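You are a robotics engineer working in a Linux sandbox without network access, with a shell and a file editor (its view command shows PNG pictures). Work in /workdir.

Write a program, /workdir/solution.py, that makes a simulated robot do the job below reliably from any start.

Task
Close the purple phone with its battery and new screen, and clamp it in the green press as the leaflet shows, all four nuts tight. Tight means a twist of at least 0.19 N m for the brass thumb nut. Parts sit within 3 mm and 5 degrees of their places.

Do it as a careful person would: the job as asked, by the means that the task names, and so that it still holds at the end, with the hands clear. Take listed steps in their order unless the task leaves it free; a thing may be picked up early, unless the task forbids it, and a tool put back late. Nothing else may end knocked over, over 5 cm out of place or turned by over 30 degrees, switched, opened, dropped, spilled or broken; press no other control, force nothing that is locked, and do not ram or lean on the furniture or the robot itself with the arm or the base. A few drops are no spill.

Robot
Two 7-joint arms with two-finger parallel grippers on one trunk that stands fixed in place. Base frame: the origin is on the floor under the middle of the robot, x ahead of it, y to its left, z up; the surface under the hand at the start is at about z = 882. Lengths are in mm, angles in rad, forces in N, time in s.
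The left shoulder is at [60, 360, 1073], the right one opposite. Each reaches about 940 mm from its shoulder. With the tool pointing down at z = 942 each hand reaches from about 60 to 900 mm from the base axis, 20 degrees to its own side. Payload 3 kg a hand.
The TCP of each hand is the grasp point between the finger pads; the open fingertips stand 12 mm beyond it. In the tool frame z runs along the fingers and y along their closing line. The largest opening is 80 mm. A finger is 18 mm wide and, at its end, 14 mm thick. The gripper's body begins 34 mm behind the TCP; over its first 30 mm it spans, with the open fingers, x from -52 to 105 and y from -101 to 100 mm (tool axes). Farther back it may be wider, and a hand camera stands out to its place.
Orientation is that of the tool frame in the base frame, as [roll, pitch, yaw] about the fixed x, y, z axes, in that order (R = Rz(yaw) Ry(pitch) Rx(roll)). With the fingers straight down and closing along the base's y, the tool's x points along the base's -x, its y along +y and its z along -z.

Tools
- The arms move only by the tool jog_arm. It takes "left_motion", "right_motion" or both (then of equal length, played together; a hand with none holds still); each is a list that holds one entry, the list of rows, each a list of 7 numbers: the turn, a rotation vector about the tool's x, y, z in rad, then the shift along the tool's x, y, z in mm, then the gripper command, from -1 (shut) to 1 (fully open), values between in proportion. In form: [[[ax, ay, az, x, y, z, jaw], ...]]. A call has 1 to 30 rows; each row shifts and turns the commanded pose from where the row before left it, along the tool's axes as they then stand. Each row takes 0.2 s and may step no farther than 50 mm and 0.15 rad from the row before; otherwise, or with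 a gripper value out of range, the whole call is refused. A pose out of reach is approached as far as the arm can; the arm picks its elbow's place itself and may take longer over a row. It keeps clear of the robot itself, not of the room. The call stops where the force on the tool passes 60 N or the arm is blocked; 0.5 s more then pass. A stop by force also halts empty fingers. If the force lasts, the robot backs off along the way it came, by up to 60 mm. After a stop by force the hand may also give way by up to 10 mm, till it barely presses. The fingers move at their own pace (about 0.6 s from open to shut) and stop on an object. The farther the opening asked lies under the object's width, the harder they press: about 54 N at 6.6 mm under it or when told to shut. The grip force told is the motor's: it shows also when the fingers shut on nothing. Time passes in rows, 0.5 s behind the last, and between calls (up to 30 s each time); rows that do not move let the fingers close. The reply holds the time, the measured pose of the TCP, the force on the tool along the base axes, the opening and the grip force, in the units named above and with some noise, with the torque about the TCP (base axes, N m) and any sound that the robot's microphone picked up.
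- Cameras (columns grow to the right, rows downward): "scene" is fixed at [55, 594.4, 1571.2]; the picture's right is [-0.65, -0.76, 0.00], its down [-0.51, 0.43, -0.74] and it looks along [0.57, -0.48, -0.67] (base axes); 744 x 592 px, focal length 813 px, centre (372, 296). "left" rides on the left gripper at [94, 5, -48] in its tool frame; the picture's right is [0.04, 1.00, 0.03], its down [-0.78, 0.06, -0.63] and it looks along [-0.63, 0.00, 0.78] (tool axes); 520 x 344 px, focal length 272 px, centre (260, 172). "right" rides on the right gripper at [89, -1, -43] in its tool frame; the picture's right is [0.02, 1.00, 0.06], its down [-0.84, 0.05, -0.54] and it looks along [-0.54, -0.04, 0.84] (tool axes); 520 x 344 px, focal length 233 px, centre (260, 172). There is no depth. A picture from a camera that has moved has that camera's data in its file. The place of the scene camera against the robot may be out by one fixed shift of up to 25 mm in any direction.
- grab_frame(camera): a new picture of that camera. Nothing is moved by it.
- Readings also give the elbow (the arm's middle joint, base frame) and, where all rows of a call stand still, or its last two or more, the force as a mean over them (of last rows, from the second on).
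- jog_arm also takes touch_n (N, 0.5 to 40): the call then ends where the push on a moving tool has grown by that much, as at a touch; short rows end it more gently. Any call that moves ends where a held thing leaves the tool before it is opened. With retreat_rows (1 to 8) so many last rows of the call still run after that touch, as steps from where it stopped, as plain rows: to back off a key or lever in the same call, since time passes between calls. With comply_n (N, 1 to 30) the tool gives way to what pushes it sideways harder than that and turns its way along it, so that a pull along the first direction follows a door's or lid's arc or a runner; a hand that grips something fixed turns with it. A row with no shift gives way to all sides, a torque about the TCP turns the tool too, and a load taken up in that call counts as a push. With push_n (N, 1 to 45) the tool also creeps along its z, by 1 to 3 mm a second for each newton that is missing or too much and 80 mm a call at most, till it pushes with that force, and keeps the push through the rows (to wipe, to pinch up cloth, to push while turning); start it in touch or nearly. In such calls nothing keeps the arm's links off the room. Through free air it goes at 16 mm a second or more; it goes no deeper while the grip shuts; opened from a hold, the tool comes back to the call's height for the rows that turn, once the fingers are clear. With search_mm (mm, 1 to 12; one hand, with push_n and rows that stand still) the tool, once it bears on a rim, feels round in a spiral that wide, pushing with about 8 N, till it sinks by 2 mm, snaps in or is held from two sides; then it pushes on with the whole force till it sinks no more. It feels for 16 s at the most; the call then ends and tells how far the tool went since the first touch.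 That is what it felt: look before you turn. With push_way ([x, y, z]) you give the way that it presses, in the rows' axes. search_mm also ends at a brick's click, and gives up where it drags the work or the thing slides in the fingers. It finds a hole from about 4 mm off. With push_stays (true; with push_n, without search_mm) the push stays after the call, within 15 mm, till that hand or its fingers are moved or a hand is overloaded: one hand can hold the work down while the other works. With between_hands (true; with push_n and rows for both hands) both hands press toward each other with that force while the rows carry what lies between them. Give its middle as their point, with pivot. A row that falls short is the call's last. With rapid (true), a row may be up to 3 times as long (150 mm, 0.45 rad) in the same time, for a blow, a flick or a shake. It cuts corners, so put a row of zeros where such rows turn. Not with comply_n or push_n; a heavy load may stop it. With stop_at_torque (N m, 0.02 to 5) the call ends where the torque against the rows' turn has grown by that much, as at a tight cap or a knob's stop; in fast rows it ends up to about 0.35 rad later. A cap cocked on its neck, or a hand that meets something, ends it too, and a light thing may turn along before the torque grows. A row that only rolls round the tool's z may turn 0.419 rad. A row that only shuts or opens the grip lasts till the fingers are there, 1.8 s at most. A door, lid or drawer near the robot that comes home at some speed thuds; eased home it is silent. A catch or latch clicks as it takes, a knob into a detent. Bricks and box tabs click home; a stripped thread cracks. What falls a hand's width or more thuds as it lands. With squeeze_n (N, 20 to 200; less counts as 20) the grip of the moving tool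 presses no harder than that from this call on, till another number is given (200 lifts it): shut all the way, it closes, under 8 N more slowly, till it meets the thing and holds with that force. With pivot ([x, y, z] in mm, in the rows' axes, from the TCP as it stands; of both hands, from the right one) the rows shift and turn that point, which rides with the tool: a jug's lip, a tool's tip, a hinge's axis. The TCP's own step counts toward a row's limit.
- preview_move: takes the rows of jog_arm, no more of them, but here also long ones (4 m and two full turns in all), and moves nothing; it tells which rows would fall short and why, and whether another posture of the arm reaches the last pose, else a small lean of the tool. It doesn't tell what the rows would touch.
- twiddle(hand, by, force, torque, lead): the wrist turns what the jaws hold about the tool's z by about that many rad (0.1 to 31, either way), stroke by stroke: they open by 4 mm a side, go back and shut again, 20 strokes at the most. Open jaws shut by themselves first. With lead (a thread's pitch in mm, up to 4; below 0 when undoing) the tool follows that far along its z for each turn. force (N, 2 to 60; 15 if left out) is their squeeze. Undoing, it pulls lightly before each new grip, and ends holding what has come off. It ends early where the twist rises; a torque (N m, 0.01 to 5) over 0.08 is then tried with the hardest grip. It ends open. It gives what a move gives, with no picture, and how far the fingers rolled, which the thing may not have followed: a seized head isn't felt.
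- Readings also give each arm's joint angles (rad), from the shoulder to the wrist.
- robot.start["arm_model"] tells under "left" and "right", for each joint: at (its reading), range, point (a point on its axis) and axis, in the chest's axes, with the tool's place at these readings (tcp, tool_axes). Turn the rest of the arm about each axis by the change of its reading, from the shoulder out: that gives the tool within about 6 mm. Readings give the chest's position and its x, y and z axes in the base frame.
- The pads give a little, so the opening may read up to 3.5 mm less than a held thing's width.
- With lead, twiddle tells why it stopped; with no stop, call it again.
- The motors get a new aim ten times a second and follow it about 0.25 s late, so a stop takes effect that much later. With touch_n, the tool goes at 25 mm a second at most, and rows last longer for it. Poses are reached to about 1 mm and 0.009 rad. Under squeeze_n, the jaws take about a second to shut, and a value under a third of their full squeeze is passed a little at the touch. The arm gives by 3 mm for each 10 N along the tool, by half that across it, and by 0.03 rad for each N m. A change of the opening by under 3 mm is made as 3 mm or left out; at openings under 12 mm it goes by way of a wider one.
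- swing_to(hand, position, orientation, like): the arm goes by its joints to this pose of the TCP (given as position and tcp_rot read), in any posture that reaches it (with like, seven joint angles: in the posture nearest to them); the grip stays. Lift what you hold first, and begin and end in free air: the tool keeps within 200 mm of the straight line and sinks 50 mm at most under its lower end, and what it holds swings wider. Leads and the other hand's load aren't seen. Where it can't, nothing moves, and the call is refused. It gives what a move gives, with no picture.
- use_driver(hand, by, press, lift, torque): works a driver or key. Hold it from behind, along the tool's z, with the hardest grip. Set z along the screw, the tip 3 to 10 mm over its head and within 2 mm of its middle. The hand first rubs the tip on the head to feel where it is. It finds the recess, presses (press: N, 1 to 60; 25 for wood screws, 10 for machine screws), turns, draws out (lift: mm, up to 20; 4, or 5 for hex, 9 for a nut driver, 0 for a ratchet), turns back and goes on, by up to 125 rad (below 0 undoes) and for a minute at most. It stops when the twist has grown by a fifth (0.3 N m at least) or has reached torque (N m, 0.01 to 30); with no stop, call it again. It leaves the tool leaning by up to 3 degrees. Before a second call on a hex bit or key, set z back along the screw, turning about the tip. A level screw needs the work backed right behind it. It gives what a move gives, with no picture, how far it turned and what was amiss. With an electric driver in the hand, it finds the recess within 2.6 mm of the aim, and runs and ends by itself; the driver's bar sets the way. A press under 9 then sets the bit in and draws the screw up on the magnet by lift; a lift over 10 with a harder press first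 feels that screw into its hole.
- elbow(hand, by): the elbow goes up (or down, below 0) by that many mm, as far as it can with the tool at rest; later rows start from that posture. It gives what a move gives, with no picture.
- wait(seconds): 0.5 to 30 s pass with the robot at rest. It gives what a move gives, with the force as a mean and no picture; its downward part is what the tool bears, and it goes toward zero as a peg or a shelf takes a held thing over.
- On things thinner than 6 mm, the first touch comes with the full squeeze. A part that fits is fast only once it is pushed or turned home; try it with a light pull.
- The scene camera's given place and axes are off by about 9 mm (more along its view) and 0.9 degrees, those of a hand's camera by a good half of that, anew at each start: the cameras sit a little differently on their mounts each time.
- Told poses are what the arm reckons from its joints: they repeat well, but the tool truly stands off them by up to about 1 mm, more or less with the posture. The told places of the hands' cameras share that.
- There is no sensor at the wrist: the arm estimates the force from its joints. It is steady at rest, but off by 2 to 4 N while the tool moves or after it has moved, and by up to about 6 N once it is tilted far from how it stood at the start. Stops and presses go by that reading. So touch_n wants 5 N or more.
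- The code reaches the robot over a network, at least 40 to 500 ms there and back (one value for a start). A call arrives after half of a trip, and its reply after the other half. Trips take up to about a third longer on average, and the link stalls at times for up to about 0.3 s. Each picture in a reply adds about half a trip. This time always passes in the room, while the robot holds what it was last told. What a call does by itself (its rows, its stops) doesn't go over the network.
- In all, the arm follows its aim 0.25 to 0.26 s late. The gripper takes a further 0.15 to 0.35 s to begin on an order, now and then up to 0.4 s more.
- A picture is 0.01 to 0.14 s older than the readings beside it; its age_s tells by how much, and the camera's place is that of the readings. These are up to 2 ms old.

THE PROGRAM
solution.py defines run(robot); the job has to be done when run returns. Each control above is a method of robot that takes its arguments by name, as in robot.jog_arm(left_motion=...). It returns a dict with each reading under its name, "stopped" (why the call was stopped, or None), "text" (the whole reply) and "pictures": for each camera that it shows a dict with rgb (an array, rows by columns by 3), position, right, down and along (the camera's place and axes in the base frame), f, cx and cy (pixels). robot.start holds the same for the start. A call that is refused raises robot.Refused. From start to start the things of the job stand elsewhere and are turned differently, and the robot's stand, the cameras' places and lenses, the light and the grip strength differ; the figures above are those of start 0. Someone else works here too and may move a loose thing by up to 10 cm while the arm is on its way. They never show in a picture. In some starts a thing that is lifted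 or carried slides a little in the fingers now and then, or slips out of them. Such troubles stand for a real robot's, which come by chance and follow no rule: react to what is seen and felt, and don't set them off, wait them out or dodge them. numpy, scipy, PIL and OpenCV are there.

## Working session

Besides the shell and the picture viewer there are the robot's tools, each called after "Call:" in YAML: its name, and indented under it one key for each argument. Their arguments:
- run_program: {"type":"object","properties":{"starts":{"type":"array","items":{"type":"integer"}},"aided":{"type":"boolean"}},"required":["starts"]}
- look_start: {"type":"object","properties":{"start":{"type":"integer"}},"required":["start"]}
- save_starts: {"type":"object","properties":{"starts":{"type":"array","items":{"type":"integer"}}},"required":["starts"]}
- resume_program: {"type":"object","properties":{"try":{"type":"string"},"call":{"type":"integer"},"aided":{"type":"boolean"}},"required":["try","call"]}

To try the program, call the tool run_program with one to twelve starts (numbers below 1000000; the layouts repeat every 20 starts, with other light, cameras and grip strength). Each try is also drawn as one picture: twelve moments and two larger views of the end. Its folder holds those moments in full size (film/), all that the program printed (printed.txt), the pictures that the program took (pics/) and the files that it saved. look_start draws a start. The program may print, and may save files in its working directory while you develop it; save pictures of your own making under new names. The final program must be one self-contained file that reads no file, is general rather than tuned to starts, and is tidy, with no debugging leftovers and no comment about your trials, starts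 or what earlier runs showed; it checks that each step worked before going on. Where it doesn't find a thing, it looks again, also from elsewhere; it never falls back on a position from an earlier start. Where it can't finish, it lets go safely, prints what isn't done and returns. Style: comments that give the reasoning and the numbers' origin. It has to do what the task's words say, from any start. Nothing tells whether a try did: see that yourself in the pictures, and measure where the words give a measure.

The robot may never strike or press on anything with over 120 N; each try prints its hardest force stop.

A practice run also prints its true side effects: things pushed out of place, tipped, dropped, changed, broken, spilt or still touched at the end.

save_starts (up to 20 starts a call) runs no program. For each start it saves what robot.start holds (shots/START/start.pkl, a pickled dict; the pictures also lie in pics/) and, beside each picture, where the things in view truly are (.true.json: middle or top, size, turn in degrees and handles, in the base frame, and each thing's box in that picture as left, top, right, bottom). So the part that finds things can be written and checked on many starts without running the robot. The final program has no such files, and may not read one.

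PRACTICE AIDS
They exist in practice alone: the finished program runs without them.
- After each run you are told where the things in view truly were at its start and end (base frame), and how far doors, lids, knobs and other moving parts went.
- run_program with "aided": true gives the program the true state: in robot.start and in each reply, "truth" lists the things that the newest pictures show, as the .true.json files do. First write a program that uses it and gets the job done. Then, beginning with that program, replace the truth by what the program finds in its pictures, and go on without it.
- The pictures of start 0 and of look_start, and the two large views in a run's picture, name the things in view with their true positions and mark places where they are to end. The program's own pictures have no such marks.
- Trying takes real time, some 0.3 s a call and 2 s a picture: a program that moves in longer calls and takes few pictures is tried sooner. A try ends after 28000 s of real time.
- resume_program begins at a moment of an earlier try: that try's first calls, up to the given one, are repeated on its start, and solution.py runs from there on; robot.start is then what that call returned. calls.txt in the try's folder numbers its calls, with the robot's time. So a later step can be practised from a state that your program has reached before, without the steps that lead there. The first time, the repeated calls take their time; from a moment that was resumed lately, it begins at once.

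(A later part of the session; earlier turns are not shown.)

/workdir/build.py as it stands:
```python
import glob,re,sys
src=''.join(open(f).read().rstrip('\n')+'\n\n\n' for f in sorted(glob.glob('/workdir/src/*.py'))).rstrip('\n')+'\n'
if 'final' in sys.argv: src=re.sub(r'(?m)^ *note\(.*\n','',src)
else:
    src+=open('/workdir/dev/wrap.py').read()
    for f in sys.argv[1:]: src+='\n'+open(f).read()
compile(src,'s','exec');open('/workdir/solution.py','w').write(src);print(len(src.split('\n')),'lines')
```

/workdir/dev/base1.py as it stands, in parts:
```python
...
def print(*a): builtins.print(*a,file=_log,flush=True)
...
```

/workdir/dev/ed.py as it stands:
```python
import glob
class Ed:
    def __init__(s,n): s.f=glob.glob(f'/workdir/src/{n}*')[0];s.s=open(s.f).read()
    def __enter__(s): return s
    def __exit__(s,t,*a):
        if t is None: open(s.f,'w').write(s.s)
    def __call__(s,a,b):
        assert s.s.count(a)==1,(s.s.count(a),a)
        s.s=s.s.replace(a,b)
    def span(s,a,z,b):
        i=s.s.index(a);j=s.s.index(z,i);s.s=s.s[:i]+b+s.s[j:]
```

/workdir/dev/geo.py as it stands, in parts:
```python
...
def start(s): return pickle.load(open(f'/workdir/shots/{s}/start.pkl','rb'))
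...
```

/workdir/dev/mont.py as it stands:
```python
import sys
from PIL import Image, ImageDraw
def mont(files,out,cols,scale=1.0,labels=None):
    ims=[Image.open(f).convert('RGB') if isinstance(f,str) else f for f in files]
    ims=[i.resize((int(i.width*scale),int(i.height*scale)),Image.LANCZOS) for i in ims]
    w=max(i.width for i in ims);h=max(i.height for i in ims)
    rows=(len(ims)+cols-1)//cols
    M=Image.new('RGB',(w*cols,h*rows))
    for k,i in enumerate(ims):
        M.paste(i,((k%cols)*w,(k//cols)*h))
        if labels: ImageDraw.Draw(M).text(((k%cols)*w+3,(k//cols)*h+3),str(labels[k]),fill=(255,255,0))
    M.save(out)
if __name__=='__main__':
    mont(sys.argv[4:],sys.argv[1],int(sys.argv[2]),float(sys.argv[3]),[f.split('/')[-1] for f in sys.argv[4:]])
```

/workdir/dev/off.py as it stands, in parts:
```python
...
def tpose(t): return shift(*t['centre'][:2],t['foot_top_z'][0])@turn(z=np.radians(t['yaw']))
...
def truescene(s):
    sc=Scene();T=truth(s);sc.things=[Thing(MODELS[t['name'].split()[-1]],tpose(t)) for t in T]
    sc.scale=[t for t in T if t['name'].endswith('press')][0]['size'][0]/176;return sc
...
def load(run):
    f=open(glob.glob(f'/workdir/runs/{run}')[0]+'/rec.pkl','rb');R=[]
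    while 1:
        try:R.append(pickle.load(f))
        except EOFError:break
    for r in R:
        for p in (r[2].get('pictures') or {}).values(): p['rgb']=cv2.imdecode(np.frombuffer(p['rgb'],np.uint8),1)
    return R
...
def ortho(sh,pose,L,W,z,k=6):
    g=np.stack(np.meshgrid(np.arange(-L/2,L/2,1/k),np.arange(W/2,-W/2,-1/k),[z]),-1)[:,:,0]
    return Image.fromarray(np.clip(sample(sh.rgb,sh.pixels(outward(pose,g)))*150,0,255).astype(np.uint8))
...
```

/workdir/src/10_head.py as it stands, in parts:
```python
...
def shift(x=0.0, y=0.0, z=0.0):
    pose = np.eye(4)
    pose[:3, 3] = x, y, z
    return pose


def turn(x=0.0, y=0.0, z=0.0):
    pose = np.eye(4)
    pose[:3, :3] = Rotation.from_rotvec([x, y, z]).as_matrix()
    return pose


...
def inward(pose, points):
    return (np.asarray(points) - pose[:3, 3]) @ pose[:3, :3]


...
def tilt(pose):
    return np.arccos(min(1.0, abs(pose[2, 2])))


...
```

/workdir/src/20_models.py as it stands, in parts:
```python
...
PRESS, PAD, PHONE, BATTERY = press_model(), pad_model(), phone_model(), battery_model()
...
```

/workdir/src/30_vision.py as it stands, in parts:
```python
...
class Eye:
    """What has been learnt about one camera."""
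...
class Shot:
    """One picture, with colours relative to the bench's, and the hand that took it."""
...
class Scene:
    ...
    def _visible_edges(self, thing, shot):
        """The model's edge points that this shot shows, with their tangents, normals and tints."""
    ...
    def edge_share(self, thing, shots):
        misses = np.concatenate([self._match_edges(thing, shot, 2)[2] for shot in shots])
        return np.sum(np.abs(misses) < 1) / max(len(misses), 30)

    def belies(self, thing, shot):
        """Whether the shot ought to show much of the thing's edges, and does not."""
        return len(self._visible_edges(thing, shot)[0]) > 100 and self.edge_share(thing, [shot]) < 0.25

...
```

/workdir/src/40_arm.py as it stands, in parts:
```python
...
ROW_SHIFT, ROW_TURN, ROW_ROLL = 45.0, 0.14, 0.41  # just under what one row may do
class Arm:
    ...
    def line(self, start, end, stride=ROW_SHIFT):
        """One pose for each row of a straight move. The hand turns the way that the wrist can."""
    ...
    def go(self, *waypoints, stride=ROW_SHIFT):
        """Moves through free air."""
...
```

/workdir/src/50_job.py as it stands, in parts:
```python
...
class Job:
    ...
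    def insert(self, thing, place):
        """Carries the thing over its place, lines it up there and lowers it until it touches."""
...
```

View /workdir/tmp/a.png

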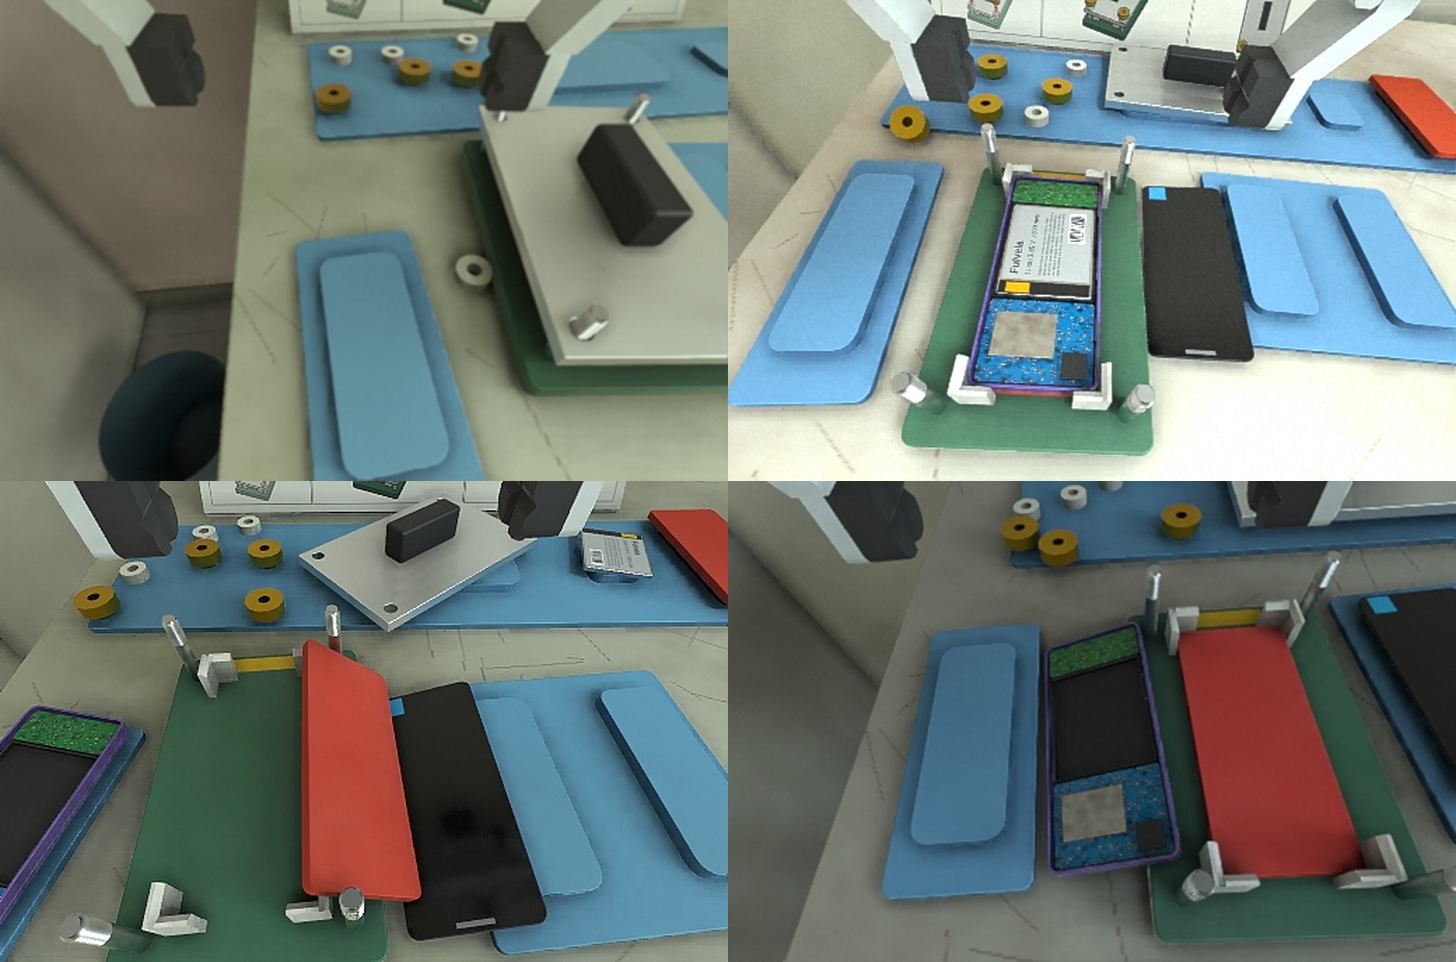

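```bash
cd /workdir && for s in 122 129 100 106; do echo == $s; grep  "INJECT\|lies\|aside\|TROUBLE\|fallen" runs/018_start$s/log.txt | grep -v injected | grep -A2 INJECT | grep -v "^--" | cut -c1-120; done; python - <<'E'
import sys; sys.path.insert(0,'/workdir/dev')
from off import *
for s in range(0,20,3):
    T={}
    for c in ['scene','left','right']:
        for t in json.load(open(f'/workdir/shots/{s}/pics/000_{c}.true.json'))['things']: T[t['name']]=t
    P=tpose(T['green screen press'])
    print(s,[(n,inward(P,t['centre']).round().tolist(),t['size']) for n,t in T.items() if ('mat' in n or 'bench' in n or 'table' in n) and 'centre' in t])
E
```

```text
== 122
63 95 INJECT drop phone 3 8 <598.8 149.8 976.5 h-6.4 t0.5>
74 105   lies [0.87, 0.86] <546.4 237.8 884.0 h-0.8 t0.1> TRUE 546 237 881 h-1 t2
94 132   lies [0.96, 0.98, 0.99] <772.8 -87.5 881.9 h-170.7 t0.5> TRUE 772 -89 882 h-171 t0
139 197 INJECT drop pad 4 13 <665.1 8.1 976.0 h-2.8 t0.4>
164 230   lies [1.0, 1.0, 1.0] <721.1 -91.4 882.7 h-2.1 t13.4> TRUE 720 -93 870 h-3 t14
.165 233   STOP stopped in row 9 (right hand): the force on the tool changed by as much as was asked; the commanded pose
179 251 INJECT drop pad 8 11 <599.9 150.5 976.6 h-5.7 t0.4>
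200 280   fallen pad 0.85 <585.6 143.0 904.7 h174.1 t0.1> TRUE 585 143 900 h-6 t1
200 280   fallen pad 0.85 <585.6 143.0 904.8 h174.1 t0.1> TRUE 585 143 900 h-6 t1
240 346 INJECT drop pressure plate 3 13 <681.8 82.1 985.6 h-44.9 t0.2>
251 359   lies [0.83, 0.91] <740.7 43.1 883.9 h112.3 t0.0> TRUE 740 42 882 h112 t0
267 381   lies [0.91, 0.91] <729.0 241.2 876.2 h-0.0 t0.0> TRUE 729 240 875 h102 t0
272 391 INJECT drop spacer 2 9 <600.2 218.1 976.4 h-3.7 t0.3>
283 402   lies [0.91, 0.93] <728.7 241.1 876.0 h0.0 t0.0> TRUE 728 240 875 h103 t0
288 411 INJECT drop spacer 5 9 <512.8 202.0 975.8 h-5.8 t0.4>
303 427   lies [0.74, 0.79, 0.84] <566.5 220.5 871.4 h-0.0 t0.0> TRUE 566 220 870 h83 t0
.304 429   STOP stopped in row 8 (left hand): the force on the tool changed by as much as was asked; the commanded pose 
== 129
61 85 INJECT drop phone 3 7 <456.1 120.0 987.7 h-13.5 t0.0>
74 98   lies [0.83, 0.85] <484.2 199.8 895.6 h-11.3 t0.1> TRUE 484 200 895 h-11 t1
90 119   lies [0.99, 1.0] <595.7 -170.1 892.0 h-1.6 t0.0> TRUE 595 -171 893 h-2 t0
95 131 INJECT drop battery 9 12 <466.5 118.4 986.4 h-13.6 t0.3>
114 157   fallen battery 0.83 <476.1 102.5 909.0 h-15.1 t0.0> TRUE 476 103 907 h-16 t3
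114 157   fallen battery 0 <718.8 -19.3 915.1 h-105.6 t0.0> TRUE 476 103 907 h-16 t3
139 198 INJECT drop screen 3 8 <437.0 124.9 984.5 h-13.8 t0.3>
152 210   lies [1.0, 0.79, 0.81] <458.5 30.6 884.5 h-15.7 t5.9> TRUE 459 31 882 h-16 t6
154 213   lies [1.0, 0.8, 0.79, 0.86] <458.5 30.6 884.6 h-15.7 t5.9> TRUE 459 31 882 h-16 t6
== 100
45 62 INJECT drop pad 6 9 <478.6 179.3 988.7 h12.7 t0.4>
66 90   fallen pad 0.88 <487.8 131.5 902.9 h12.6 t42.1> TRUE 488 129 882 h13 t42
66 90   fallen pad 0.88 <487.8 131.5 902.9 h12.6 t42.1> TRUE 488 129 882 h13 t42
== 106
61 83 INJECT drop phone 4 8 <368.6 65.9 975.9 h3.5 t0.4>
76 97   lies [0.92, 0.83, 0.96] <370.6 137.8 881.2 h6.4 t15.9> TRUE 371 139 872 h6 t16
.77 99   STOP stopped in row 7 (right hand): the force on the tool changed by as much as was asked; the commanded pose n
0 []
3 [('press parts mat', [211.0, -109.0, 6.0], [533.0, 135.0, 11.0])]
6 []
9 [('phone mat', [10.0, 112.0, 6.0], [62.0, 162.0, 13.0])]
12 [('phone mat', [-4.0, 144.0, 6.0], [61.0, 149.0, 12.0])]
15 []
18 [('phone mat', [1.0, 112.0, 6.0], [70.0, 152.0, 11.0])]
```

```bash
cd /workdir && grep "  grasp " runs/01[3467]*/log.txt | grep -v 016_start122 | sed 's/.*start\([0-9]*\).log.txt:\([0-9]*\) .* clear \([-0-9.]*\) .*/\3 \1 \2/' | sort -n | head -12 | tr '\n' ';'; python - <<'E'
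import sys; sys.path.insert(0,'/workdir/dev')
from off import *
ims=[]
for s in range(20):
    st=pickle.load(open(f'/workdir/shots/{s}/start.pkl','rb'))
    P=[t for t in truescene(s).things if t.model is PRESS][0].pose
    sh=Shot(st['pictures']['scene'],Eye(),np.eye(4),80)
    im=ortho(sh,P@shift(0,-30,0)@turn(z=-np.pi/2),580,560,0,.5);d=ImageDraw.Draw(im)
    for x in (100,150): d.line([0,140+x/2,290,140+x/2],fill=(255,0,0))
    ims.append(im)
mont(ims,'/workdir/tmp/a.png',5)
E
```

```text
-7.25 102 90;-7.14 102 83;-7.13 102 97;-6.73 102 76;-3.34 103 83;-1.74 103 95;-0.01 118 217;runs/013_start104/log.txt:120 184   grasp <611.8 -167.8 900.7 h3.8 t0.0> clear inf room 53.29;runs/013_start104/log.txt:199 307   grasp <628.0 318.7 892.0 h0.0 t0.0> clear inf room 0.81;runs/013_start104/log.txt:263 420   grasp <545.7 -71.0 892.4 h10.0 t0.0> clear inf room 102.33;runs/013_start105/log.txt:124 190   grasp <573.6 102.8 923.5 h-84.3 t0.0> clear inf room 4.82;runs/013_start108/log.txt:123 198   grasp <612.0 -47.5 905.5 h83.0 t0.0> clear inf room 9.49;
```

View /workdir/tmp/a.png

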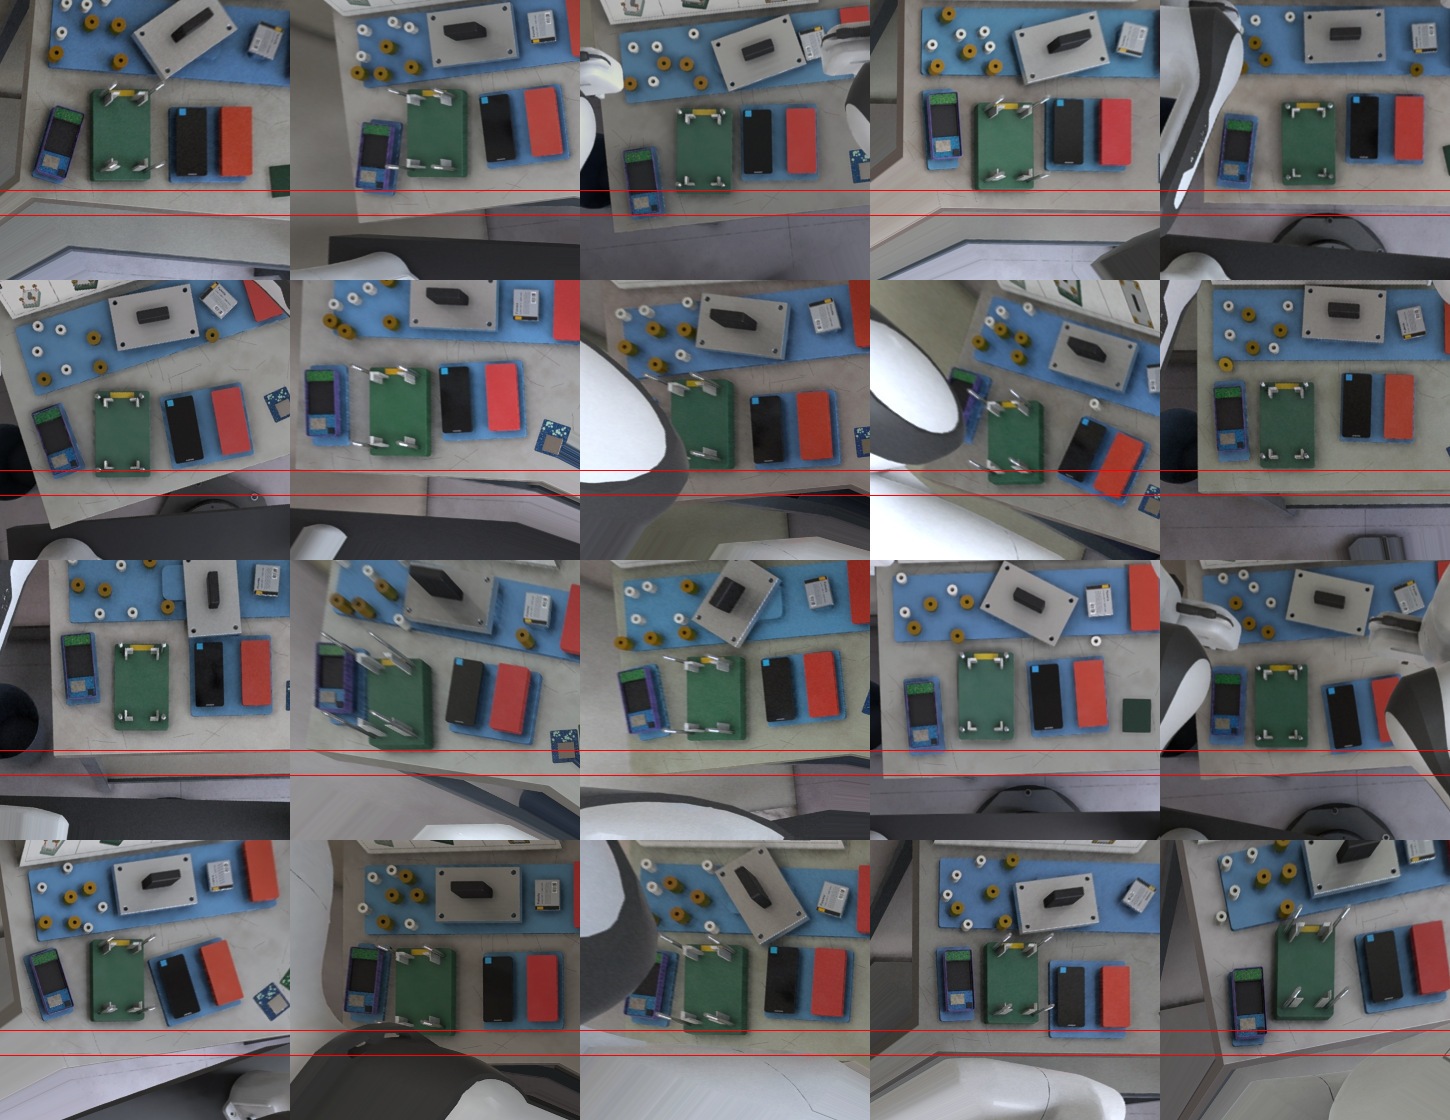

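```bash
cd /workdir && cat > tmp/e.py <<'E'
import sys; sys.path.insert(0,'/workdir/dev')
from ed import Ed
with Ed(50) as r:
    r('''        arm.go(*waypoints, target)
''','''        arm.go(*waypoints, target, stride=ROW_SHIFT / (2.5 if arm.load else 1))  # what slips out is not flung
''')
    r('''            ways = [(foot @ turn(z=spin) @ shift(z=tips), grip.spans[0]) for spin in np.arange(36) * np.pi / 18]
''','''            ways = [(foot @ turn(z=spin) @ shift(z=max(tips, 10 * abs(lean))) @ turn(y=lean), grip.spans[0])
                    for spin in np.arange(36) * np.pi / 18 for lean in (0, -0.35, 0.35)]  # to lean away from the press
''')
    r('''            # All in mm of clearance, of which 5 are plenty. A straight wrist and a central hold settle the ties.
''','''            # All in mm of clearance, of which 5 are plenty. A straight wrist and a square hold settle the ties.
''')
    r('''- 0.1 * np.hypot(*grasp[:2, 3]))''','''- 0.1 * np.hypot(*grasp[:2, 3])
                    - 12 * tilt(grasp))''')
    r('''            if scene.edge_share(thing, shots[-1:]) < 0.45:
''','''            if scene.belies(thing, shots[-1], 30, 0.45):
''')
    r("scene.belies(press, shot)","scene.belies(press, shot, 100, 0.25)")
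    r("self.arm.load.grasp[2, 2] > 0.9:","self.arm.load.grasp[2, 2] > np.cos(0.1):")
with Ed(30) as r:
    r('''    def belies(self, thing, shot):
        """Whether the shot ought to show much of the thing's edges, and does not."""
        return len(self._visible_edges(thing, shot)[0]) > 100 and self.edge_share(thing, [shot]) < 0.25
''','''    def belies(self, thing, shot, count, share):
        """Whether the shot ought to show that many of the thing's edge points, and shows less than that share."""
        return len(self._visible_edges(thing, shot)[0]) > count and self.edge_share(thing, [shot]) < share
''')
E
python tmp/e.py; python build.py
```

```text
1568 lines
```

Call:
run_program:
  starts: [129,122,120,126,127,130,132,134,135,137]
  aided: true

```text
start 129: the program ran to its end; ended at 914 s after 511 calls; force stops 0; side effects: none; picture: runs/019_start129/film.png
truly, at the start (base frame, mm): green screen press middle [456.0, 121.0, 911.0], turned -14.0 degrees; red press pad middle [437.0, -104.0, 896.0], turned -16.0 degrees; open purple phone middle [493.0, 227.0, 898.0], turned -10.0 degrees; pouch battery middle [595.0, -171.0, 895.0], turned -2.0 degrees; replacement screen middle [459.0, -24.0, 895.0], turned -16.0 degrees; red press pad middle [574.0, -263.0, 896.0], turned -14.0 degrees; pressure plate middle [642.0, -43.0, 909.0], turned -107.0 degrees; nylon spacer middle [715.0, 176.0, 890.0], turned -30.0 degrees; nylon spacer middle [613.0, 109.0, 890.0], turned 37.0 degrees; nylon spacer middle [687.0, 61.0, 890.0], turned 21.0 degrees; nylon spacer middle [659.0, 188.0, 890.0], turned -75.0 degrees; brass thumb nut middle [686.0, 141.0, 893.0], turned -56.0 degrees; brass thumb nut middle [641.0, 88.0, 893.0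], turned 161.0 degrees; brass thumb nut middle [608.0, 207.0, 891.0], turned -46.0 degrees; brass thumb nut middle [620.0, 149.0, 893.0], turned 20.0 degrees; bath lid middle [473.0, -467.0, 996.0], turned to -0.0 degrees (shut 0.0, open 105.0)
truly, at the end (base frame, mm): green screen press middle [454.0, 120.0, 911.0], turned -15.0 degrees; pressure plate middle [455.0, 120.0, 933.0], turned 165.0 degrees; nylon spacer middle [532.0, 141.0, 928.0], turned -38.0 degrees; nylon spacer middle [398.0, 178.0, 928.0], turned 114.0 degrees; nylon spacer middle [375.0, 98.0, 928.0], turned 17.0 degrees; nylon spacer middle [510.0, 61.0, 928.0], turned -81.0 degrees; brass thumb nut middle [532.0, 142.0, 939.0], turned 50.0 degrees; brass thumb nut middle [510.0, 62.0, 939.0], turned -147.0 degrees; brass thumb nut middle [376.0, 99.0, 939.0], turned -18.0 degrees; brass thumb nut middle [398.0, 179.0, 939.0], turned 79.0 degrees; bath lid middle [473.0, -467.0, 996.0], turned to -0.0 degrees (shut 0.0, open 105.0); bath run key middle [366.0, -505.0, 933.0], slid to -0.0 (shut 0.0, open 2.0); ultrasonic cleaning bath middle [448.0, -461.0, 937.0], turned -104.0 degrees; corroded circuit board middle [328.0, -294.0, 883.0], turned 38.0 degrees; corroded circuit board middle [309.0, -213.0, 883.0], turned 102.0 degrees; phone mat middle [493.0, 227.0, 888.0], turned -100.0 degrees
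truly, parts that move: bath lid turns from 0 (shut) to 105 (open) degrees: -0 at the start, -0 to -0 on the way, -0 at the end; bath run key slides from 0 (shut) to 2 (open) mm: -0 at the start, -0 to -0 on the way, -0 at the end
The phone is closed and clamped, all four nuts are tight.

start 122: the program ran to its end; ended at 1099 s after 553 calls; force stops 0; side effects: none; picture: runs/019_start122/film.png
truly, at the start (base frame, mm): green screen press middle [579.0, 152.0, 899.0], turned -6.0 degrees; red press pad middle [580.0, -43.0, 884.0], turned -5.0 degrees; open purple phone middle [529.0, 281.0, 886.0], turned 3.0 degrees; pouch battery middle [772.0, -89.0, 884.0], turned -171.0 degrees; replacement screen middle [587.0, 44.0, 883.0], turned -5.0 degrees; red press pad middle [771.0, -175.0, 885.0], turned 1.0 degrees; pressure plate middle [763.0, 24.0, 899.0], turned 104.0 degrees; nylon spacer middle [801.0, 273.0, 879.0], turned 77.0 degrees; nylon spacer middle [798.0, 226.0, 879.0], turned 3.0 degrees; nylon spacer middle [816.0, 150.0, 879.0], turned -66.0 degrees; nylon spacer middle [729.0, 240.0, 879.0], turned 102.0 degrees; brass thumb nut middle [760.0, 214.0, 882.0], turned 41.0 degrees; brass thumb nut middle [754.0, 169.0, 882.0], turned -27.0 degrees; brass thumb nut middle [726.0, 284.0, 882.0], turned -155.0 degrees; brass thumb nut middle [714.0, 145.0, 882.0], turned -35.0 degrees; phone mat middle [529.0, 281.0, 876.0], turned -87.0 degrees
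truly, at the end (base frame, mm): green screen press middle [587.0, 167.0, 899.0], turned -7.0 degrees; pressure plate middle [586.0, 166.0, 922.0], turned 173.0 degrees; nylon spacer middle [512.0, 133.0, 917.0], turned 68.0 degrees; nylon spacer middle [651.0, 116.0, 917.0], turned -4.0 degrees; nylon spacer middle [661.0, 199.0, 917.0], turned -68.0 degrees; nylon spacer middle [521.0, 216.0, 917.0], turned 97.0 degrees; brass thumb nut middle [512.0, 133.0, 928.0], turned 120.0 degrees; brass thumb nut middle [652.0, 117.0, 928.0], turned -5.0 degrees; brass thumb nut middle [661.0, 200.0, 928.0], turned -69.0 degrees; brass thumb nut middle [522.0, 216.0, 928.0], turned 178.0 degrees; corroded circuit board middle [538.0, -254.0, 871.0], turned 103.0 degrees; bath run key middle [630.0, -459.0, 922.0], slid to -0.0 (shut 0.0, open 2.0); bath lid middle [726.0, -396.0, 985.0], turned to -0.0 degrees (shut 0.0, open 105.0); corroded circuit board middle [520.0, -166.0, 871.0], turned 92.0 degrees; phone mat middle [529.0, 281.0, 876.0], turned -87.0 degrees; ultrasonic cleaning bath middle [700.0, -396.0, 925.0], turned -90.0 degrees
truly, parts that move: bath run key slides from 0 (shut) to 2 (open) mm: -0 at the start, -0 to -0 on the way, -0 at the end; bath lid turns from 0 (shut) to 105 (open) degrees: -0 at the start, -0 to -0 on the way, -0 at the end
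The phone is closed and clamped, all four nuts are tight.

start 120: the program ran to its end; ended at 1163 s after 562 calls; force stops 0; side effects: none; picture: runs/019_start120/film.png
truly, at the start (base frame, mm): green screen press middle [477.0, 179.0, 912.0], turned 13.0 degrees; red press pad middle [511.0, -37.0, 898.0], turned 13.0 degrees; open purple phone middle [433.0, 294.0, 898.0], turned -4.0 degrees; pouch battery middle [715.0, -52.0, 897.0], turned 172.0 degrees; replacement screen middle [492.0, 45.0, 896.0], turned 13.0 degrees; red press pad middle [724.0, -137.0, 898.0], turned 8.0 degrees; pressure plate middle [693.0, 107.0, 912.0], turned 137.0 degrees; nylon spacer middle [701.0, 339.0, 891.0], turned 62.0 degrees; nylon spacer middle [707.0, 300.0, 891.0], turned 24.0 degrees; nylon spacer middle [728.0, 266.0, 891.0], turned 44.0 degrees; nylon spacer middle [644.0, 336.0, 891.0], turned 97.0 degrees; brass thumb nut middle [671.0, 286.0, 894.0], turned -166.0 degrees; brass thumb nut middle [677.0, 234.0, 894.0], turned -53.0 degrees; brass thumb nut middle [598.0, 339.0, 894.0], turned 69.0 degrees; brass thumb nut middle [611.0, 216.0, 894.0], turned 118.0 degrees; phone mat middle [433.0, 294.0, 888.0], turned -94.0 degrees
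truly, at the end (base frame, mm): green screen press middle [477.0, 188.0, 912.0], turned 9.0 degrees; pressure plate middle [477.0, 187.0, 935.0], turned -172.0 degrees; nylon spacer middle [541.0, 240.0, 930.0], turned 60.0 degrees; nylon spacer middle [554.0, 155.0, 930.0], turned 53.0 degrees; brass thumb nut middle [542.0, 241.0, 941.0], turned -43.0 degrees; brass thumb nut middle [554.0, 156.0, 941.0], turned 58.0 degrees; brass thumb nut middle [412.0, 134.0, 941.0], turned 140.0 degrees; brass thumb nut middle [399.0, 219.0, 941.0], turned -27.0 degrees; bath run key middle [617.0, -435.0, 934.0], slid to -0.0 (shut 0.0, open 2.0); corroded circuit board middle [484.0, -238.0, 883.0], turned 119.0 degrees; bath lid middle [704.0, -361.0, 997.0], turned to -0.0 degrees (shut 0.0, open 105.0); corroded circuit board middle [466.0, -159.0, 883.0], turned -71.0 degrees; phone mat middle [433.0, 294.0, 888.0], turned -94.0 degrees; ultrasonic cleaning bath middle [678.0, -364.0, 937.0], turned -82.0 degrees
truly, parts that move: bath lid turns from 0 (shut) to 105 (open) degrees: -0 at the start, -0 to -0 on the way, -0 at the end; bath run key slides from 0 (shut) to 2 (open) mm: -0 at the start, -0 to -0 on the way, -0 at the end
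The phone is closed and clamped, all four nuts are tight.

start 126: the program ran to its end; ended at 976 s after 507 calls; force stops 0; side effects: none; picture: runs/019_start126/film.png
truly, at the start (base frame, mm): green screen press middle [369.0, 67.0, 901.0], turned 3.0 degrees; red press pad middle [410.0, -133.0, 887.0], turned 7.0 degrees; open purple phone middle [374.0, 208.0, 888.0], turned 5.0 degrees; pouch battery middle [591.0, -167.0, 886.0], turned 2.0 degrees; replacement screen middle [399.0, -42.0, 885.0], turned 7.0 degrees; red press pad middle [593.0, -251.0, 887.0], turned 2.0 degrees; pressure plate middle [586.0, -31.0, 901.0], turned -88.0 degrees; nylon spacer middle [630.0, 202.0, 881.0], turned 109.0 degrees; nylon spacer middle [604.0, 138.0, 881.0], turned 157.0 degrees; nylon spacer middle [582.0, 166.0, 881.0], turned 36.0 degrees; nylon spacer middle [567.0, 201.0, 881.0], turned 169.0 degrees; brass thumb nut middle [538.0, 88.0, 884.0], turned 167.0 degrees; brass thumb nut middle [514.0, 171.0, 884.0], turned 84.0 degrees; brass thumb nut middle [532.0, 200.0, 884.0], turned -167.0 degrees; brass thumb nut middle [620.0, 98.0, 884.0], turned -124.0 degrees; phone mat middle [374.0, 208.0, 878.0], turned -85.0 degrees
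truly, at the end (base frame, mm): green screen press middle [366.0, 68.0, 901.0], turned 3.0 degrees; red press pad middle [367.0, 68.0, 888.0], turned 3.0 degrees; pressure plate middle [367.0, 68.0, 923.0], turned -177.0 degrees; nylon spacer middle [438.0, 30.0, 919.0], turned 170.0 degrees; nylon spacer middle [295.0, 106.0, 919.0], turned 59.0 degrees; nylon spacer middle [299.0, 24.0, 919.0], turned 172.0 degrees; brass thumb nut middle [438.0, 30.0, 929.0], turned -102.0 degrees; brass thumb nut middle [295.0, 107.0, 929.0], turned 87.0 degrees; brass thumb nut middle [299.0, 23.0, 929.0], turned 60.0 degrees; brass thumb nut middle [434.0, 113.0, 929.0], turned -109.0 degrees; bath lid middle [543.0, -472.0, 986.0], turned to -0.0 degrees (shut 0.0, open 105.0); bath run key middle [448.0, -536.0, 924.0], slid to -0.0 (shut 0.0, open 2.0); corroded circuit board middle [356.0, -338.0, 873.0], turned 120.0 degrees; ultrasonic cleaning bath middle [517.0, -473.0, 927.0], turned -89.0 degrees; corroded circuit board middle [338.0, -226.0, 873.0], turned 76.0 degrees; phone mat middle [374.0, 208.0, 878.0], turned -85.0 degrees
truly, parts that move: bath lid turns from 0 (shut) to 105 (open) degrees: -0 at the start, -0 to -0 on the way, -0 at the end; bath run key slides from 0 (shut) to 2 (open) mm: -0 at the start, -0 to -0 on the way, -0 at the end
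The phone is closed and clamped, all four nuts are tight.

start 127: the program ran to its end; ended at 571 s after 357 calls; force stops 0; side effects: none; picture: runs/019_start127/film.png
truly, at the start (base frame, mm): green screen press middle [397.0, 99.0, 914.0], turned -6.0 degrees; red press pad middle [364.0, -127.0, 900.0], turned -3.0 degrees; open purple phone middle [390.0, 221.0, 900.0], turned 4.0 degrees; pouch battery middle [577.0, -172.0, 898.0], turned -172.0 degrees; replacement screen middle [369.0, -31.0, 898.0], turned -3.0 degrees; red press pad middle [574.0, -256.0, 899.0], turned 0.0 degrees; pressure plate middle [574.0, -12.0, 913.0], turned 76.0 degrees; nylon spacer middle [632.0, 228.0, 893.0], turned -167.0 degrees; nylon spacer middle [633.0, 181.0, 893.0], turned -78.0 degrees; nylon spacer middle [638.0, 95.0, 893.0], turned -168.0 degrees; nylon spacer middle [537.0, 120.0, 893.0], turned -16.0 degrees; brass thumb nut middle [590.0, 161.0, 896.0], turned -38.0 degrees; brass thumb nut middle [580.0, 101.0, 896.0], turned -13.0 degrees; brass thumb nut middle [560.0, 220.0, 896.0], turned 128.0 degrees; brass thumb nut middle [519.0, 165.0, 896.0], turned 176.0 degrees; press parts mat middle [575.0, -29.0, 890.0], turned -90.0 degrees
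truly, at the end (base frame, mm): green screen press middle [410.0, 130.0, 915.0], turned 13.0 degrees; pressure plate middle [409.0, 129.0, 939.0], turned 13.0 degrees; nylon spacer middle [469.0, 188.0, 935.0], turned -121.0 degrees; nylon spacer middle [351.0, 72.0, 932.0], turned -63.0 degrees; nylon spacer middle [489.0, 104.0, 935.0], turned -137.0 degrees; nylon spacer middle [330.0, 155.0, 932.0], turned 18.0 degrees; brass thumb nut middle [350.0, 71.0, 947.0], turned 117.0 degrees; brass thumb nut middle [489.0, 104.0, 946.0], turned 33.0 degrees; brass thumb nut middle [469.0, 188.0, 951.0], turned -44.0 degrees; brass thumb nut middle [330.0, 154.0, 943.0], turned 38.0 degrees; bath lid middle [523.0, -467.0, 999.0], turned to -0.0 degrees (shut 0.0, open 105.0); bath run key middle [426.0, -526.0, 936.0], slid to -0.0 (shut 0.0, open 2.0); ultrasonic cleaning bath middle [497.0, -466.0, 939.0], turned -91.0 degrees; corroded circuit board middle [345.0, -278.0, 885.0], turned 115.0 degrees; corroded circuit board middle [327.0, -217.0, 885.0], turned 90.0 degrees; phone mat middle [389.0, 221.0, 890.0], turned -86.0 degrees
truly, parts that move: bath lid turns from 0 (shut) to 105 (open) degrees: -0 at the start, -0 to -0 on the way, -0 at the end; bath run key slides from 0 (shut) to 2 (open) mm: -0 at the start, -0 to -0 on the way, -0 at the end
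Not done, the phone is not clamped: the left arm did not get where it was sent (it fell short).

start 130: the program ran to its end; ended at 1230 s after 613 calls; force stops 0; side effects: none; picture: runs/019_start130/film.png
truly, at the start (base frame, mm): green screen press middle [371.0, 126.0, 905.0], turned 1.0 degrees; red press pad middle [402.0, -100.0, 891.0], turned 3.0 degrees; open purple phone middle [408.0, 250.0, 893.0], turned 6.0 degrees; pouch battery middle [585.0, -117.0, 891.0], turned -3.0 degrees; replacement screen middle [397.0, -8.0, 889.0], turned 3.0 degrees; red press pad middle [592.0, -202.0, 891.0], turned 3.0 degrees; pressure plate middle [554.0, -9.0, 905.0], turned 6.0 degrees; nylon spacer middle [623.0, 270.0, 885.0], turned 131.0 degrees; nylon spacer middle [518.0, 147.0, 885.0], turned -130.0 degrees; nylon spacer middle [612.0, 172.0, 885.0], turned -9.0 degrees; nylon spacer middle [515.0, 213.0, 885.0], turned 11.0 degrees; brass thumb nut middle [559.0, 203.0, 888.0], turned 59.0 degrees; brass thumb nut middle [567.0, 257.0, 888.0], turned 45.0 degrees; brass thumb nut middle [528.0, 78.0, 888.0], turned -61.0 degrees; brass thumb nut middle [619.0, 115.0, 888.0], turned -8.0 degrees; press parts mat middle [581.0, 18.0, 882.0], turned -87.0 degrees
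truly, at the end (base frame, mm): green screen press middle [372.0, 125.0, 905.0], turned 1.0 degrees; pressure plate middle [371.0, 125.0, 928.0], turned 1.0 degrees; nylon spacer middle [441.0, 167.0, 923.0], turned 128.0 degrees; nylon spacer middle [441.0, 85.0, 923.0], turned 14.0 degrees; brass thumb nut middle [442.0, 85.0, 934.0], turned 179.0 degrees; brass thumb nut middle [303.0, 83.0, 934.0], turned 158.0 degrees; brass thumb nut middle [302.0, 166.0, 933.0], turned 1.0 degrees; brass thumb nut middle [441.0, 168.0, 933.0], turned 62.0 degrees; bath lid middle [553.0, -434.0, 991.0], turned to -0.0 degrees (shut 0.0, open 105.0); bath run key middle [461.0, -500.0, 928.0], slid to -0.0 (shut 0.0, open 2.0); ultrasonic cleaning bath middle [528.0, -435.0, 931.0], turned -87.0 degrees; corroded circuit board middle [368.0, -284.0, 878.0], turned 100.0 degrees; corroded circuit board middle [363.0, -191.0, 878.0], turned 90.0 degrees; phone mat middle [408.0, 250.0, 883.0], turned -84.0 degrees
truly, parts that move: bath lid turns from 0 (shut) to 105 (open) degrees: -0 at the start, -0 to -0 on the way, -0 at the end; bath run key slides from 0 (shut) to 2 (open) mm: -0 at the start, -0 to -0 on the way, -0 at the end
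The phone is closed and clamped, all four nuts are tight.

start 132: the program ran to its end; ended at 1190 s after 589 calls; force stops 0; side effects: none; picture: runs/019_start132/film.png
truly, at the start (base frame, mm): green screen press middle [421.0, 155.0, 899.0], turned -10.0 degrees; red press pad middle [407.0, -63.0, 885.0], turned -5.0 degrees; open purple phone middle [442.0, 298.0, 887.0], turned 1.0 degrees; pouch battery middle [587.0, -91.0, 885.0], turned -178.0 degrees; replacement screen middle [414.0, 25.0, 884.0], turned -5.0 degrees; red press pad middle [572.0, -181.0, 886.0], turned -6.0 degrees; pressure plate middle [602.0, 70.0, 899.0], turned -43.0 degrees; nylon spacer middle [662.0, 283.0, 880.0], turned 87.0 degrees; nylon spacer middle [666.0, 246.0, 880.0], turned 96.0 degrees; nylon spacer middle [591.0, 195.0, 880.0], turned -55.0 degrees; nylon spacer middle [606.0, 280.0, 880.0], turned 109.0 degrees; brass thumb nut middle [559.0, 251.0, 883.0], turned -82.0 degrees; brass thumb nut middle [556.0, 182.0, 883.0], turned -165.0 degrees; brass thumb nut middle [561.0, 310.0, 883.0], turned 133.0 degrees; brass thumb nut middle [647.0, 161.0, 883.0], turned -76.0 degrees; bath lid middle [524.0, -407.0, 985.0], turned to -0.0 degrees (shut 0.0, open 105.0)
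truly, at the end (base frame, mm): green screen press middle [424.0, 158.0, 899.0], turned -10.0 degrees; pressure plate middle [424.0, 158.0, 921.0], turned -10.0 degrees; nylon spacer middle [349.0, 129.0, 917.0], turned 116.0 degrees; nylon spacer middle [362.0, 209.0, 917.0], turned -44.0 degrees; nylon spacer middle [483.0, 106.0, 917.0], turned 108.0 degrees; brass thumb nut middle [484.0, 106.0, 927.0], turned 121.0 degrees; brass thumb nut middle [363.0, 209.0, 927.0], turned 32.0 degrees; brass thumb nut middle [349.0, 129.0, 927.0], turned -33.0 degrees; brass thumb nut middle [498.0, 186.0, 927.0], turned 121.0 degrees; bath lid middle [524.0, -407.0, 985.0], turned to -0.0 degrees (shut 0.0, open 105.0); bath run key middle [423.0, -461.0, 923.0], slid to -0.0 (shut 0.0, open 2.0); ultrasonic cleaning bath middle [498.0, -405.0, 926.0], turned -95.0 degrees; corroded circuit board middle [335.0, -236.0, 872.0], turned 108.0 degrees; phone mat middle [442.0, 298.0, 877.0], turned -89.0 degrees; corroded circuit board middle [356.0, -161.0, 872.0], turned 60.0 degrees; lid middle [597.0, -734.0, 1044.0], turned 85.0 degrees
truly, parts that move: bath lid turns from 0 (shut) to 105 (open) degrees: -0 at the start, -0 to -0 on the way, -0 at the end; bath run key slides from 0 (shut) to 2 (open) mm: -0 at the start, -0 to -0 on the way, -0 at the end
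The phone is closed and clamped, all four nuts are tight.

start 134: the program ran to its end; ended at 972 s after 540 calls; force stops 0; side effects: none; picture: runs/019_start134/film.png
truly, at the start (base frame, mm): green screen press middle [423.0, 185.0, 901.0], turned 11.0 degrees; red press pad middle [456.0, -27.0, 889.0], turned 20.0 degrees; open purple phone middle [404.0, 290.0, 890.0], turned 9.0 degrees; pouch battery middle [681.0, -21.0, 888.0], turned -147.0 degrees; replacement screen middle [425.0, 59.0, 887.0], turned 20.0 degrees; red press pad middle [707.0, -105.0, 889.0], turned 15.0 degrees; pressure plate middle [639.0, 129.0, 902.0], turned -91.0 degrees; nylon spacer middle [648.0, 346.0, 883.0], turned -71.0 degrees; nylon spacer middle [663.0, 308.0, 883.0], turned -66.0 degrees; nylon spacer middle [642.0, 284.0, 883.0], turned 130.0 degrees; nylon spacer middle [619.0, 244.0, 883.0], turned 7.0 degrees; brass thumb nut middle [602.0, 310.0, 885.0], turned -66.0 degrees; brass thumb nut middle [559.0, 237.0, 885.0], turned 58.0 degrees; brass thumb nut middle [520.0, 334.0, 885.0], turned -112.0 degrees; brass thumb nut middle [568.0, 277.0, 885.0], turned 146.0 degrees; screen mat middle [440.0, 17.0, 880.0], turned -70.0 degrees
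truly, at the end (base frame, mm): green screen press middle [423.0, 186.0, 901.0], turned 10.0 degrees; pressure plate middle [423.0, 186.0, 923.0], turned 10.0 degrees; nylon spacer middle [481.0, 237.0, 919.0], turned -69.0 degrees; nylon spacer middle [495.0, 158.0, 919.0], turned 128.0 degrees; brass thumb nut middle [482.0, 237.0, 929.0], turned -82.0 degrees; brass thumb nut middle [350.0, 214.0, 929.0], turned 92.0 degrees; brass thumb nut middle [363.0, 135.0, 929.0], turned -178.0 degrees; brass thumb nut middle [495.0, 158.0, 929.0], turned 132.0 degrees; corroded circuit board middle [510.0, -251.0, 875.0], turned 164.0 degrees; bath run key middle [640.0, -417.0, 925.0], slid to -0.0 (shut 0.0, open 2.0); corroded circuit board middle [455.0, -152.0, 875.0], turned 87.0 degrees; bath lid middle [716.0, -333.0, 988.0], turned to -0.0 degrees (shut 0.0, open 105.0); phone mat middle [404.0, 290.0, 880.0], turned -81.0 degrees; ultrasonic cleaning bath middle [691.0, -340.0, 929.0], turned -75.0 degrees
truly, parts that move: bath lid turns from 0 (shut) to 105 (open) degrees: -0 at the start, -0 to -0 on the way, -0 at the end; bath run key slides from 0 (shut) to 2 (open) mm: -0 at the start, -0 to -0 on the way, -0 at the end
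The phone is closed and clamped, all four nuts are tight.

start 135: the program ran to its end; ended at 962 s after 480 calls; force stops 1, the hardest at 77 N; side effects: none; picture: runs/019_start135/film.png
truly, at the start (base frame, mm): green screen press middle [430.0, -12.0, 901.0], turned -19.0 degrees; red press pad middle [374.0, -211.0, 888.0], turned -2.0 degrees; open purple phone middle [470.0, 119.0, 889.0], turned -2.0 degrees; pouch battery middle [559.0, -273.0, 887.0], turned -11.0 degrees; replacement screen middle [377.0, -123.0, 886.0], turned -2.0 degrees; red press pad middle [544.0, -354.0, 888.0], turned -11.0 degrees; pressure plate middle [585.0, -140.0, 901.0], turned -101.0 degrees; nylon spacer middle [656.0, 72.0, 882.0], turned 165.0 degrees; nylon spacer middle [676.0, 10.0, 882.0], turned -130.0 degrees; nylon spacer middle [549.0, 11.0, 882.0], turned -105.0 degrees; nylon spacer middle [579.0, -31.0, 882.0], turned 172.0 degrees; brass thumb nut middle [617.0, 28.0, 885.0], turned 79.0 degrees; brass thumb nut middle [621.0, -14.0, 885.0], turned -108.0 degrees; brass thumb nut middle [585.0, 92.0, 885.0], turned 54.0 degrees; brass thumb nut middle [566.0, 37.0, 885.0], turned -38.0 degrees; phone mat middle [470.0, 119.0, 879.0], turned -92.0 degrees
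truly, at the end (base frame, mm): green screen press middle [424.0, -19.0, 901.0], turned -28.0 degrees; red press pad middle [424.0, -19.0, 889.0], turned -28.0 degrees; open purple phone middle [424.0, -19.0, 896.0], turned -28.0 degrees; replacement screen middle [424.0, -19.0, 900.0], turned -28.0 degrees; pressure plate middle [423.0, -18.0, 923.0], turned 153.0 degrees; nylon spacer middle [346.0, -24.0, 918.0], turned -166.0 degrees; nylon spacer middle [502.0, -14.0, 918.0], turned -144.0 degrees; nylon spacer middle [465.0, -86.0, 918.0], turned -162.0 degrees; nylon spacer middle [383.0, 47.0, 918.0], turned -65.0 degrees; brass thumb nut middle [501.0, -15.0, 928.0], turned 5.0 degrees; brass thumb nut middle [464.0, -85.0, 928.0], turned -180.0 degrees; brass thumb nut middle [346.0, -23.0, 929.0], turned -31.0 degrees; brass thumb nut middle [383.0, 47.0, 928.0], turned 126.0 degrees; bath lid middle [450.0, -579.0, 988.0], turned to -0.0 degrees (shut 0.0, open 105.0); corroded circuit board middle [306.0, -374.0, 875.0], turned 124.0 degrees; corroded circuit board middle [285.0, -307.0, 875.0], turned 109.0 degrees
truly, parts that move: bath lid turns from 0 (shut) to 105 (open) degrees: -0 at the start, -0 to -0 on the way, -0 at the end
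Not done, the phone is not clamped: a nut is not to be seen on its stud.

start 137: the program ran to its end; ended at 698 s after 424 calls; force stops 0; side effects: none; picture: runs/019_start137/film.png
truly, at the start (base frame, mm): green screen press middle [401.0, 19.0, 909.0], turned -13.0 degrees; red press pad middle [363.0, -204.0, 893.0], turned -16.0 degrees; open purple phone middle [437.0, 140.0, 895.0], turned -20.0 degrees; pouch battery middle [521.0, -247.0, 893.0], turned -29.0 degrees; replacement screen middle [389.0, -114.0, 892.0], turned -16.0 degrees; red press pad middle [503.0, -324.0, 894.0], turned -15.0 degrees; pressure plate middle [557.0, -116.0, 908.0], turned -161.0 degrees; nylon spacer middle [524.0, -1.0, 888.0], turned -21.0 degrees; nylon spacer middle [672.0, 93.0, 888.0], turned -160.0 degrees; nylon spacer middle [644.0, -21.0, 888.0], turned 55.0 degrees; nylon spacer middle [625.0, 92.0, 888.0], turned -66.0 degrees; brass thumb nut middle [618.0, 50.0, 891.0], turned -27.0 degrees; brass thumb nut middle [580.0, 4.0, 891.0], turned -179.0 degrees; brass thumb nut middle [563.0, 109.0, 891.0], turned 108.0 degrees; brass thumb nut middle [555.0, 50.0, 891.0], turned -161.0 degrees; press parts mat middle [558.0, -115.0, 885.0], turned -105.0 degrees
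truly, at the end (base frame, mm): green screen press middle [397.0, 18.0, 909.0], turned -15.0 degrees; pressure plate middle [397.0, 18.0, 932.0], turned 164.0 degrees; nylon spacer middle [477.0, 39.0, 927.0], turned -171.0 degrees; nylon spacer middle [454.0, -43.0, 927.0], turned 53.0 degrees; brass thumb nut middle [477.0, 40.0, 938.0], turned -68.0 degrees; brass thumb nut middle [455.0, -42.0, 938.0], turned 160.0 degrees; brass thumb nut middle [317.0, -4.0, 938.0], turned -46.0 degrees; brass thumb nut middle [340.0, 78.0, 938.0], turned 80.0 degrees; bath lid middle [417.0, -562.0, 994.0], turned to -0.0 degrees (shut 0.0, open 105.0); ultrasonic cleaning bath middle [392.0, -556.0, 934.0], turned -103.0 degrees; corroded circuit board middle [295.0, -303.0, 881.0], turned 74.0 degrees; corroded circuit board middle [258.0, -402.0, 881.0], turned 78.0 degrees; bath run key middle [309.0, -600.0, 931.0], slid to -0.0 (shut 0.0, open 2.0); screen mat middle [376.0, -158.0, 885.0], turned -106.0 degrees; phone mat middle [437.0, 140.0, 885.0], turned -110.0 degrees; press parts mat middle [558.0, -115.0, 885.0], turned -105.0 degrees
truly, parts that move: bath lid turns from 0 (shut) to 105 (open) degrees: -0 at the start, -0 to -0 on the way, -0 at the end; bath run key slides from 0 (shut) to 2 (open) mm: -0 at the start, -0 to -0 on the way, -0 at the end
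The phone is closed and clamped, all four nuts are tight.
```

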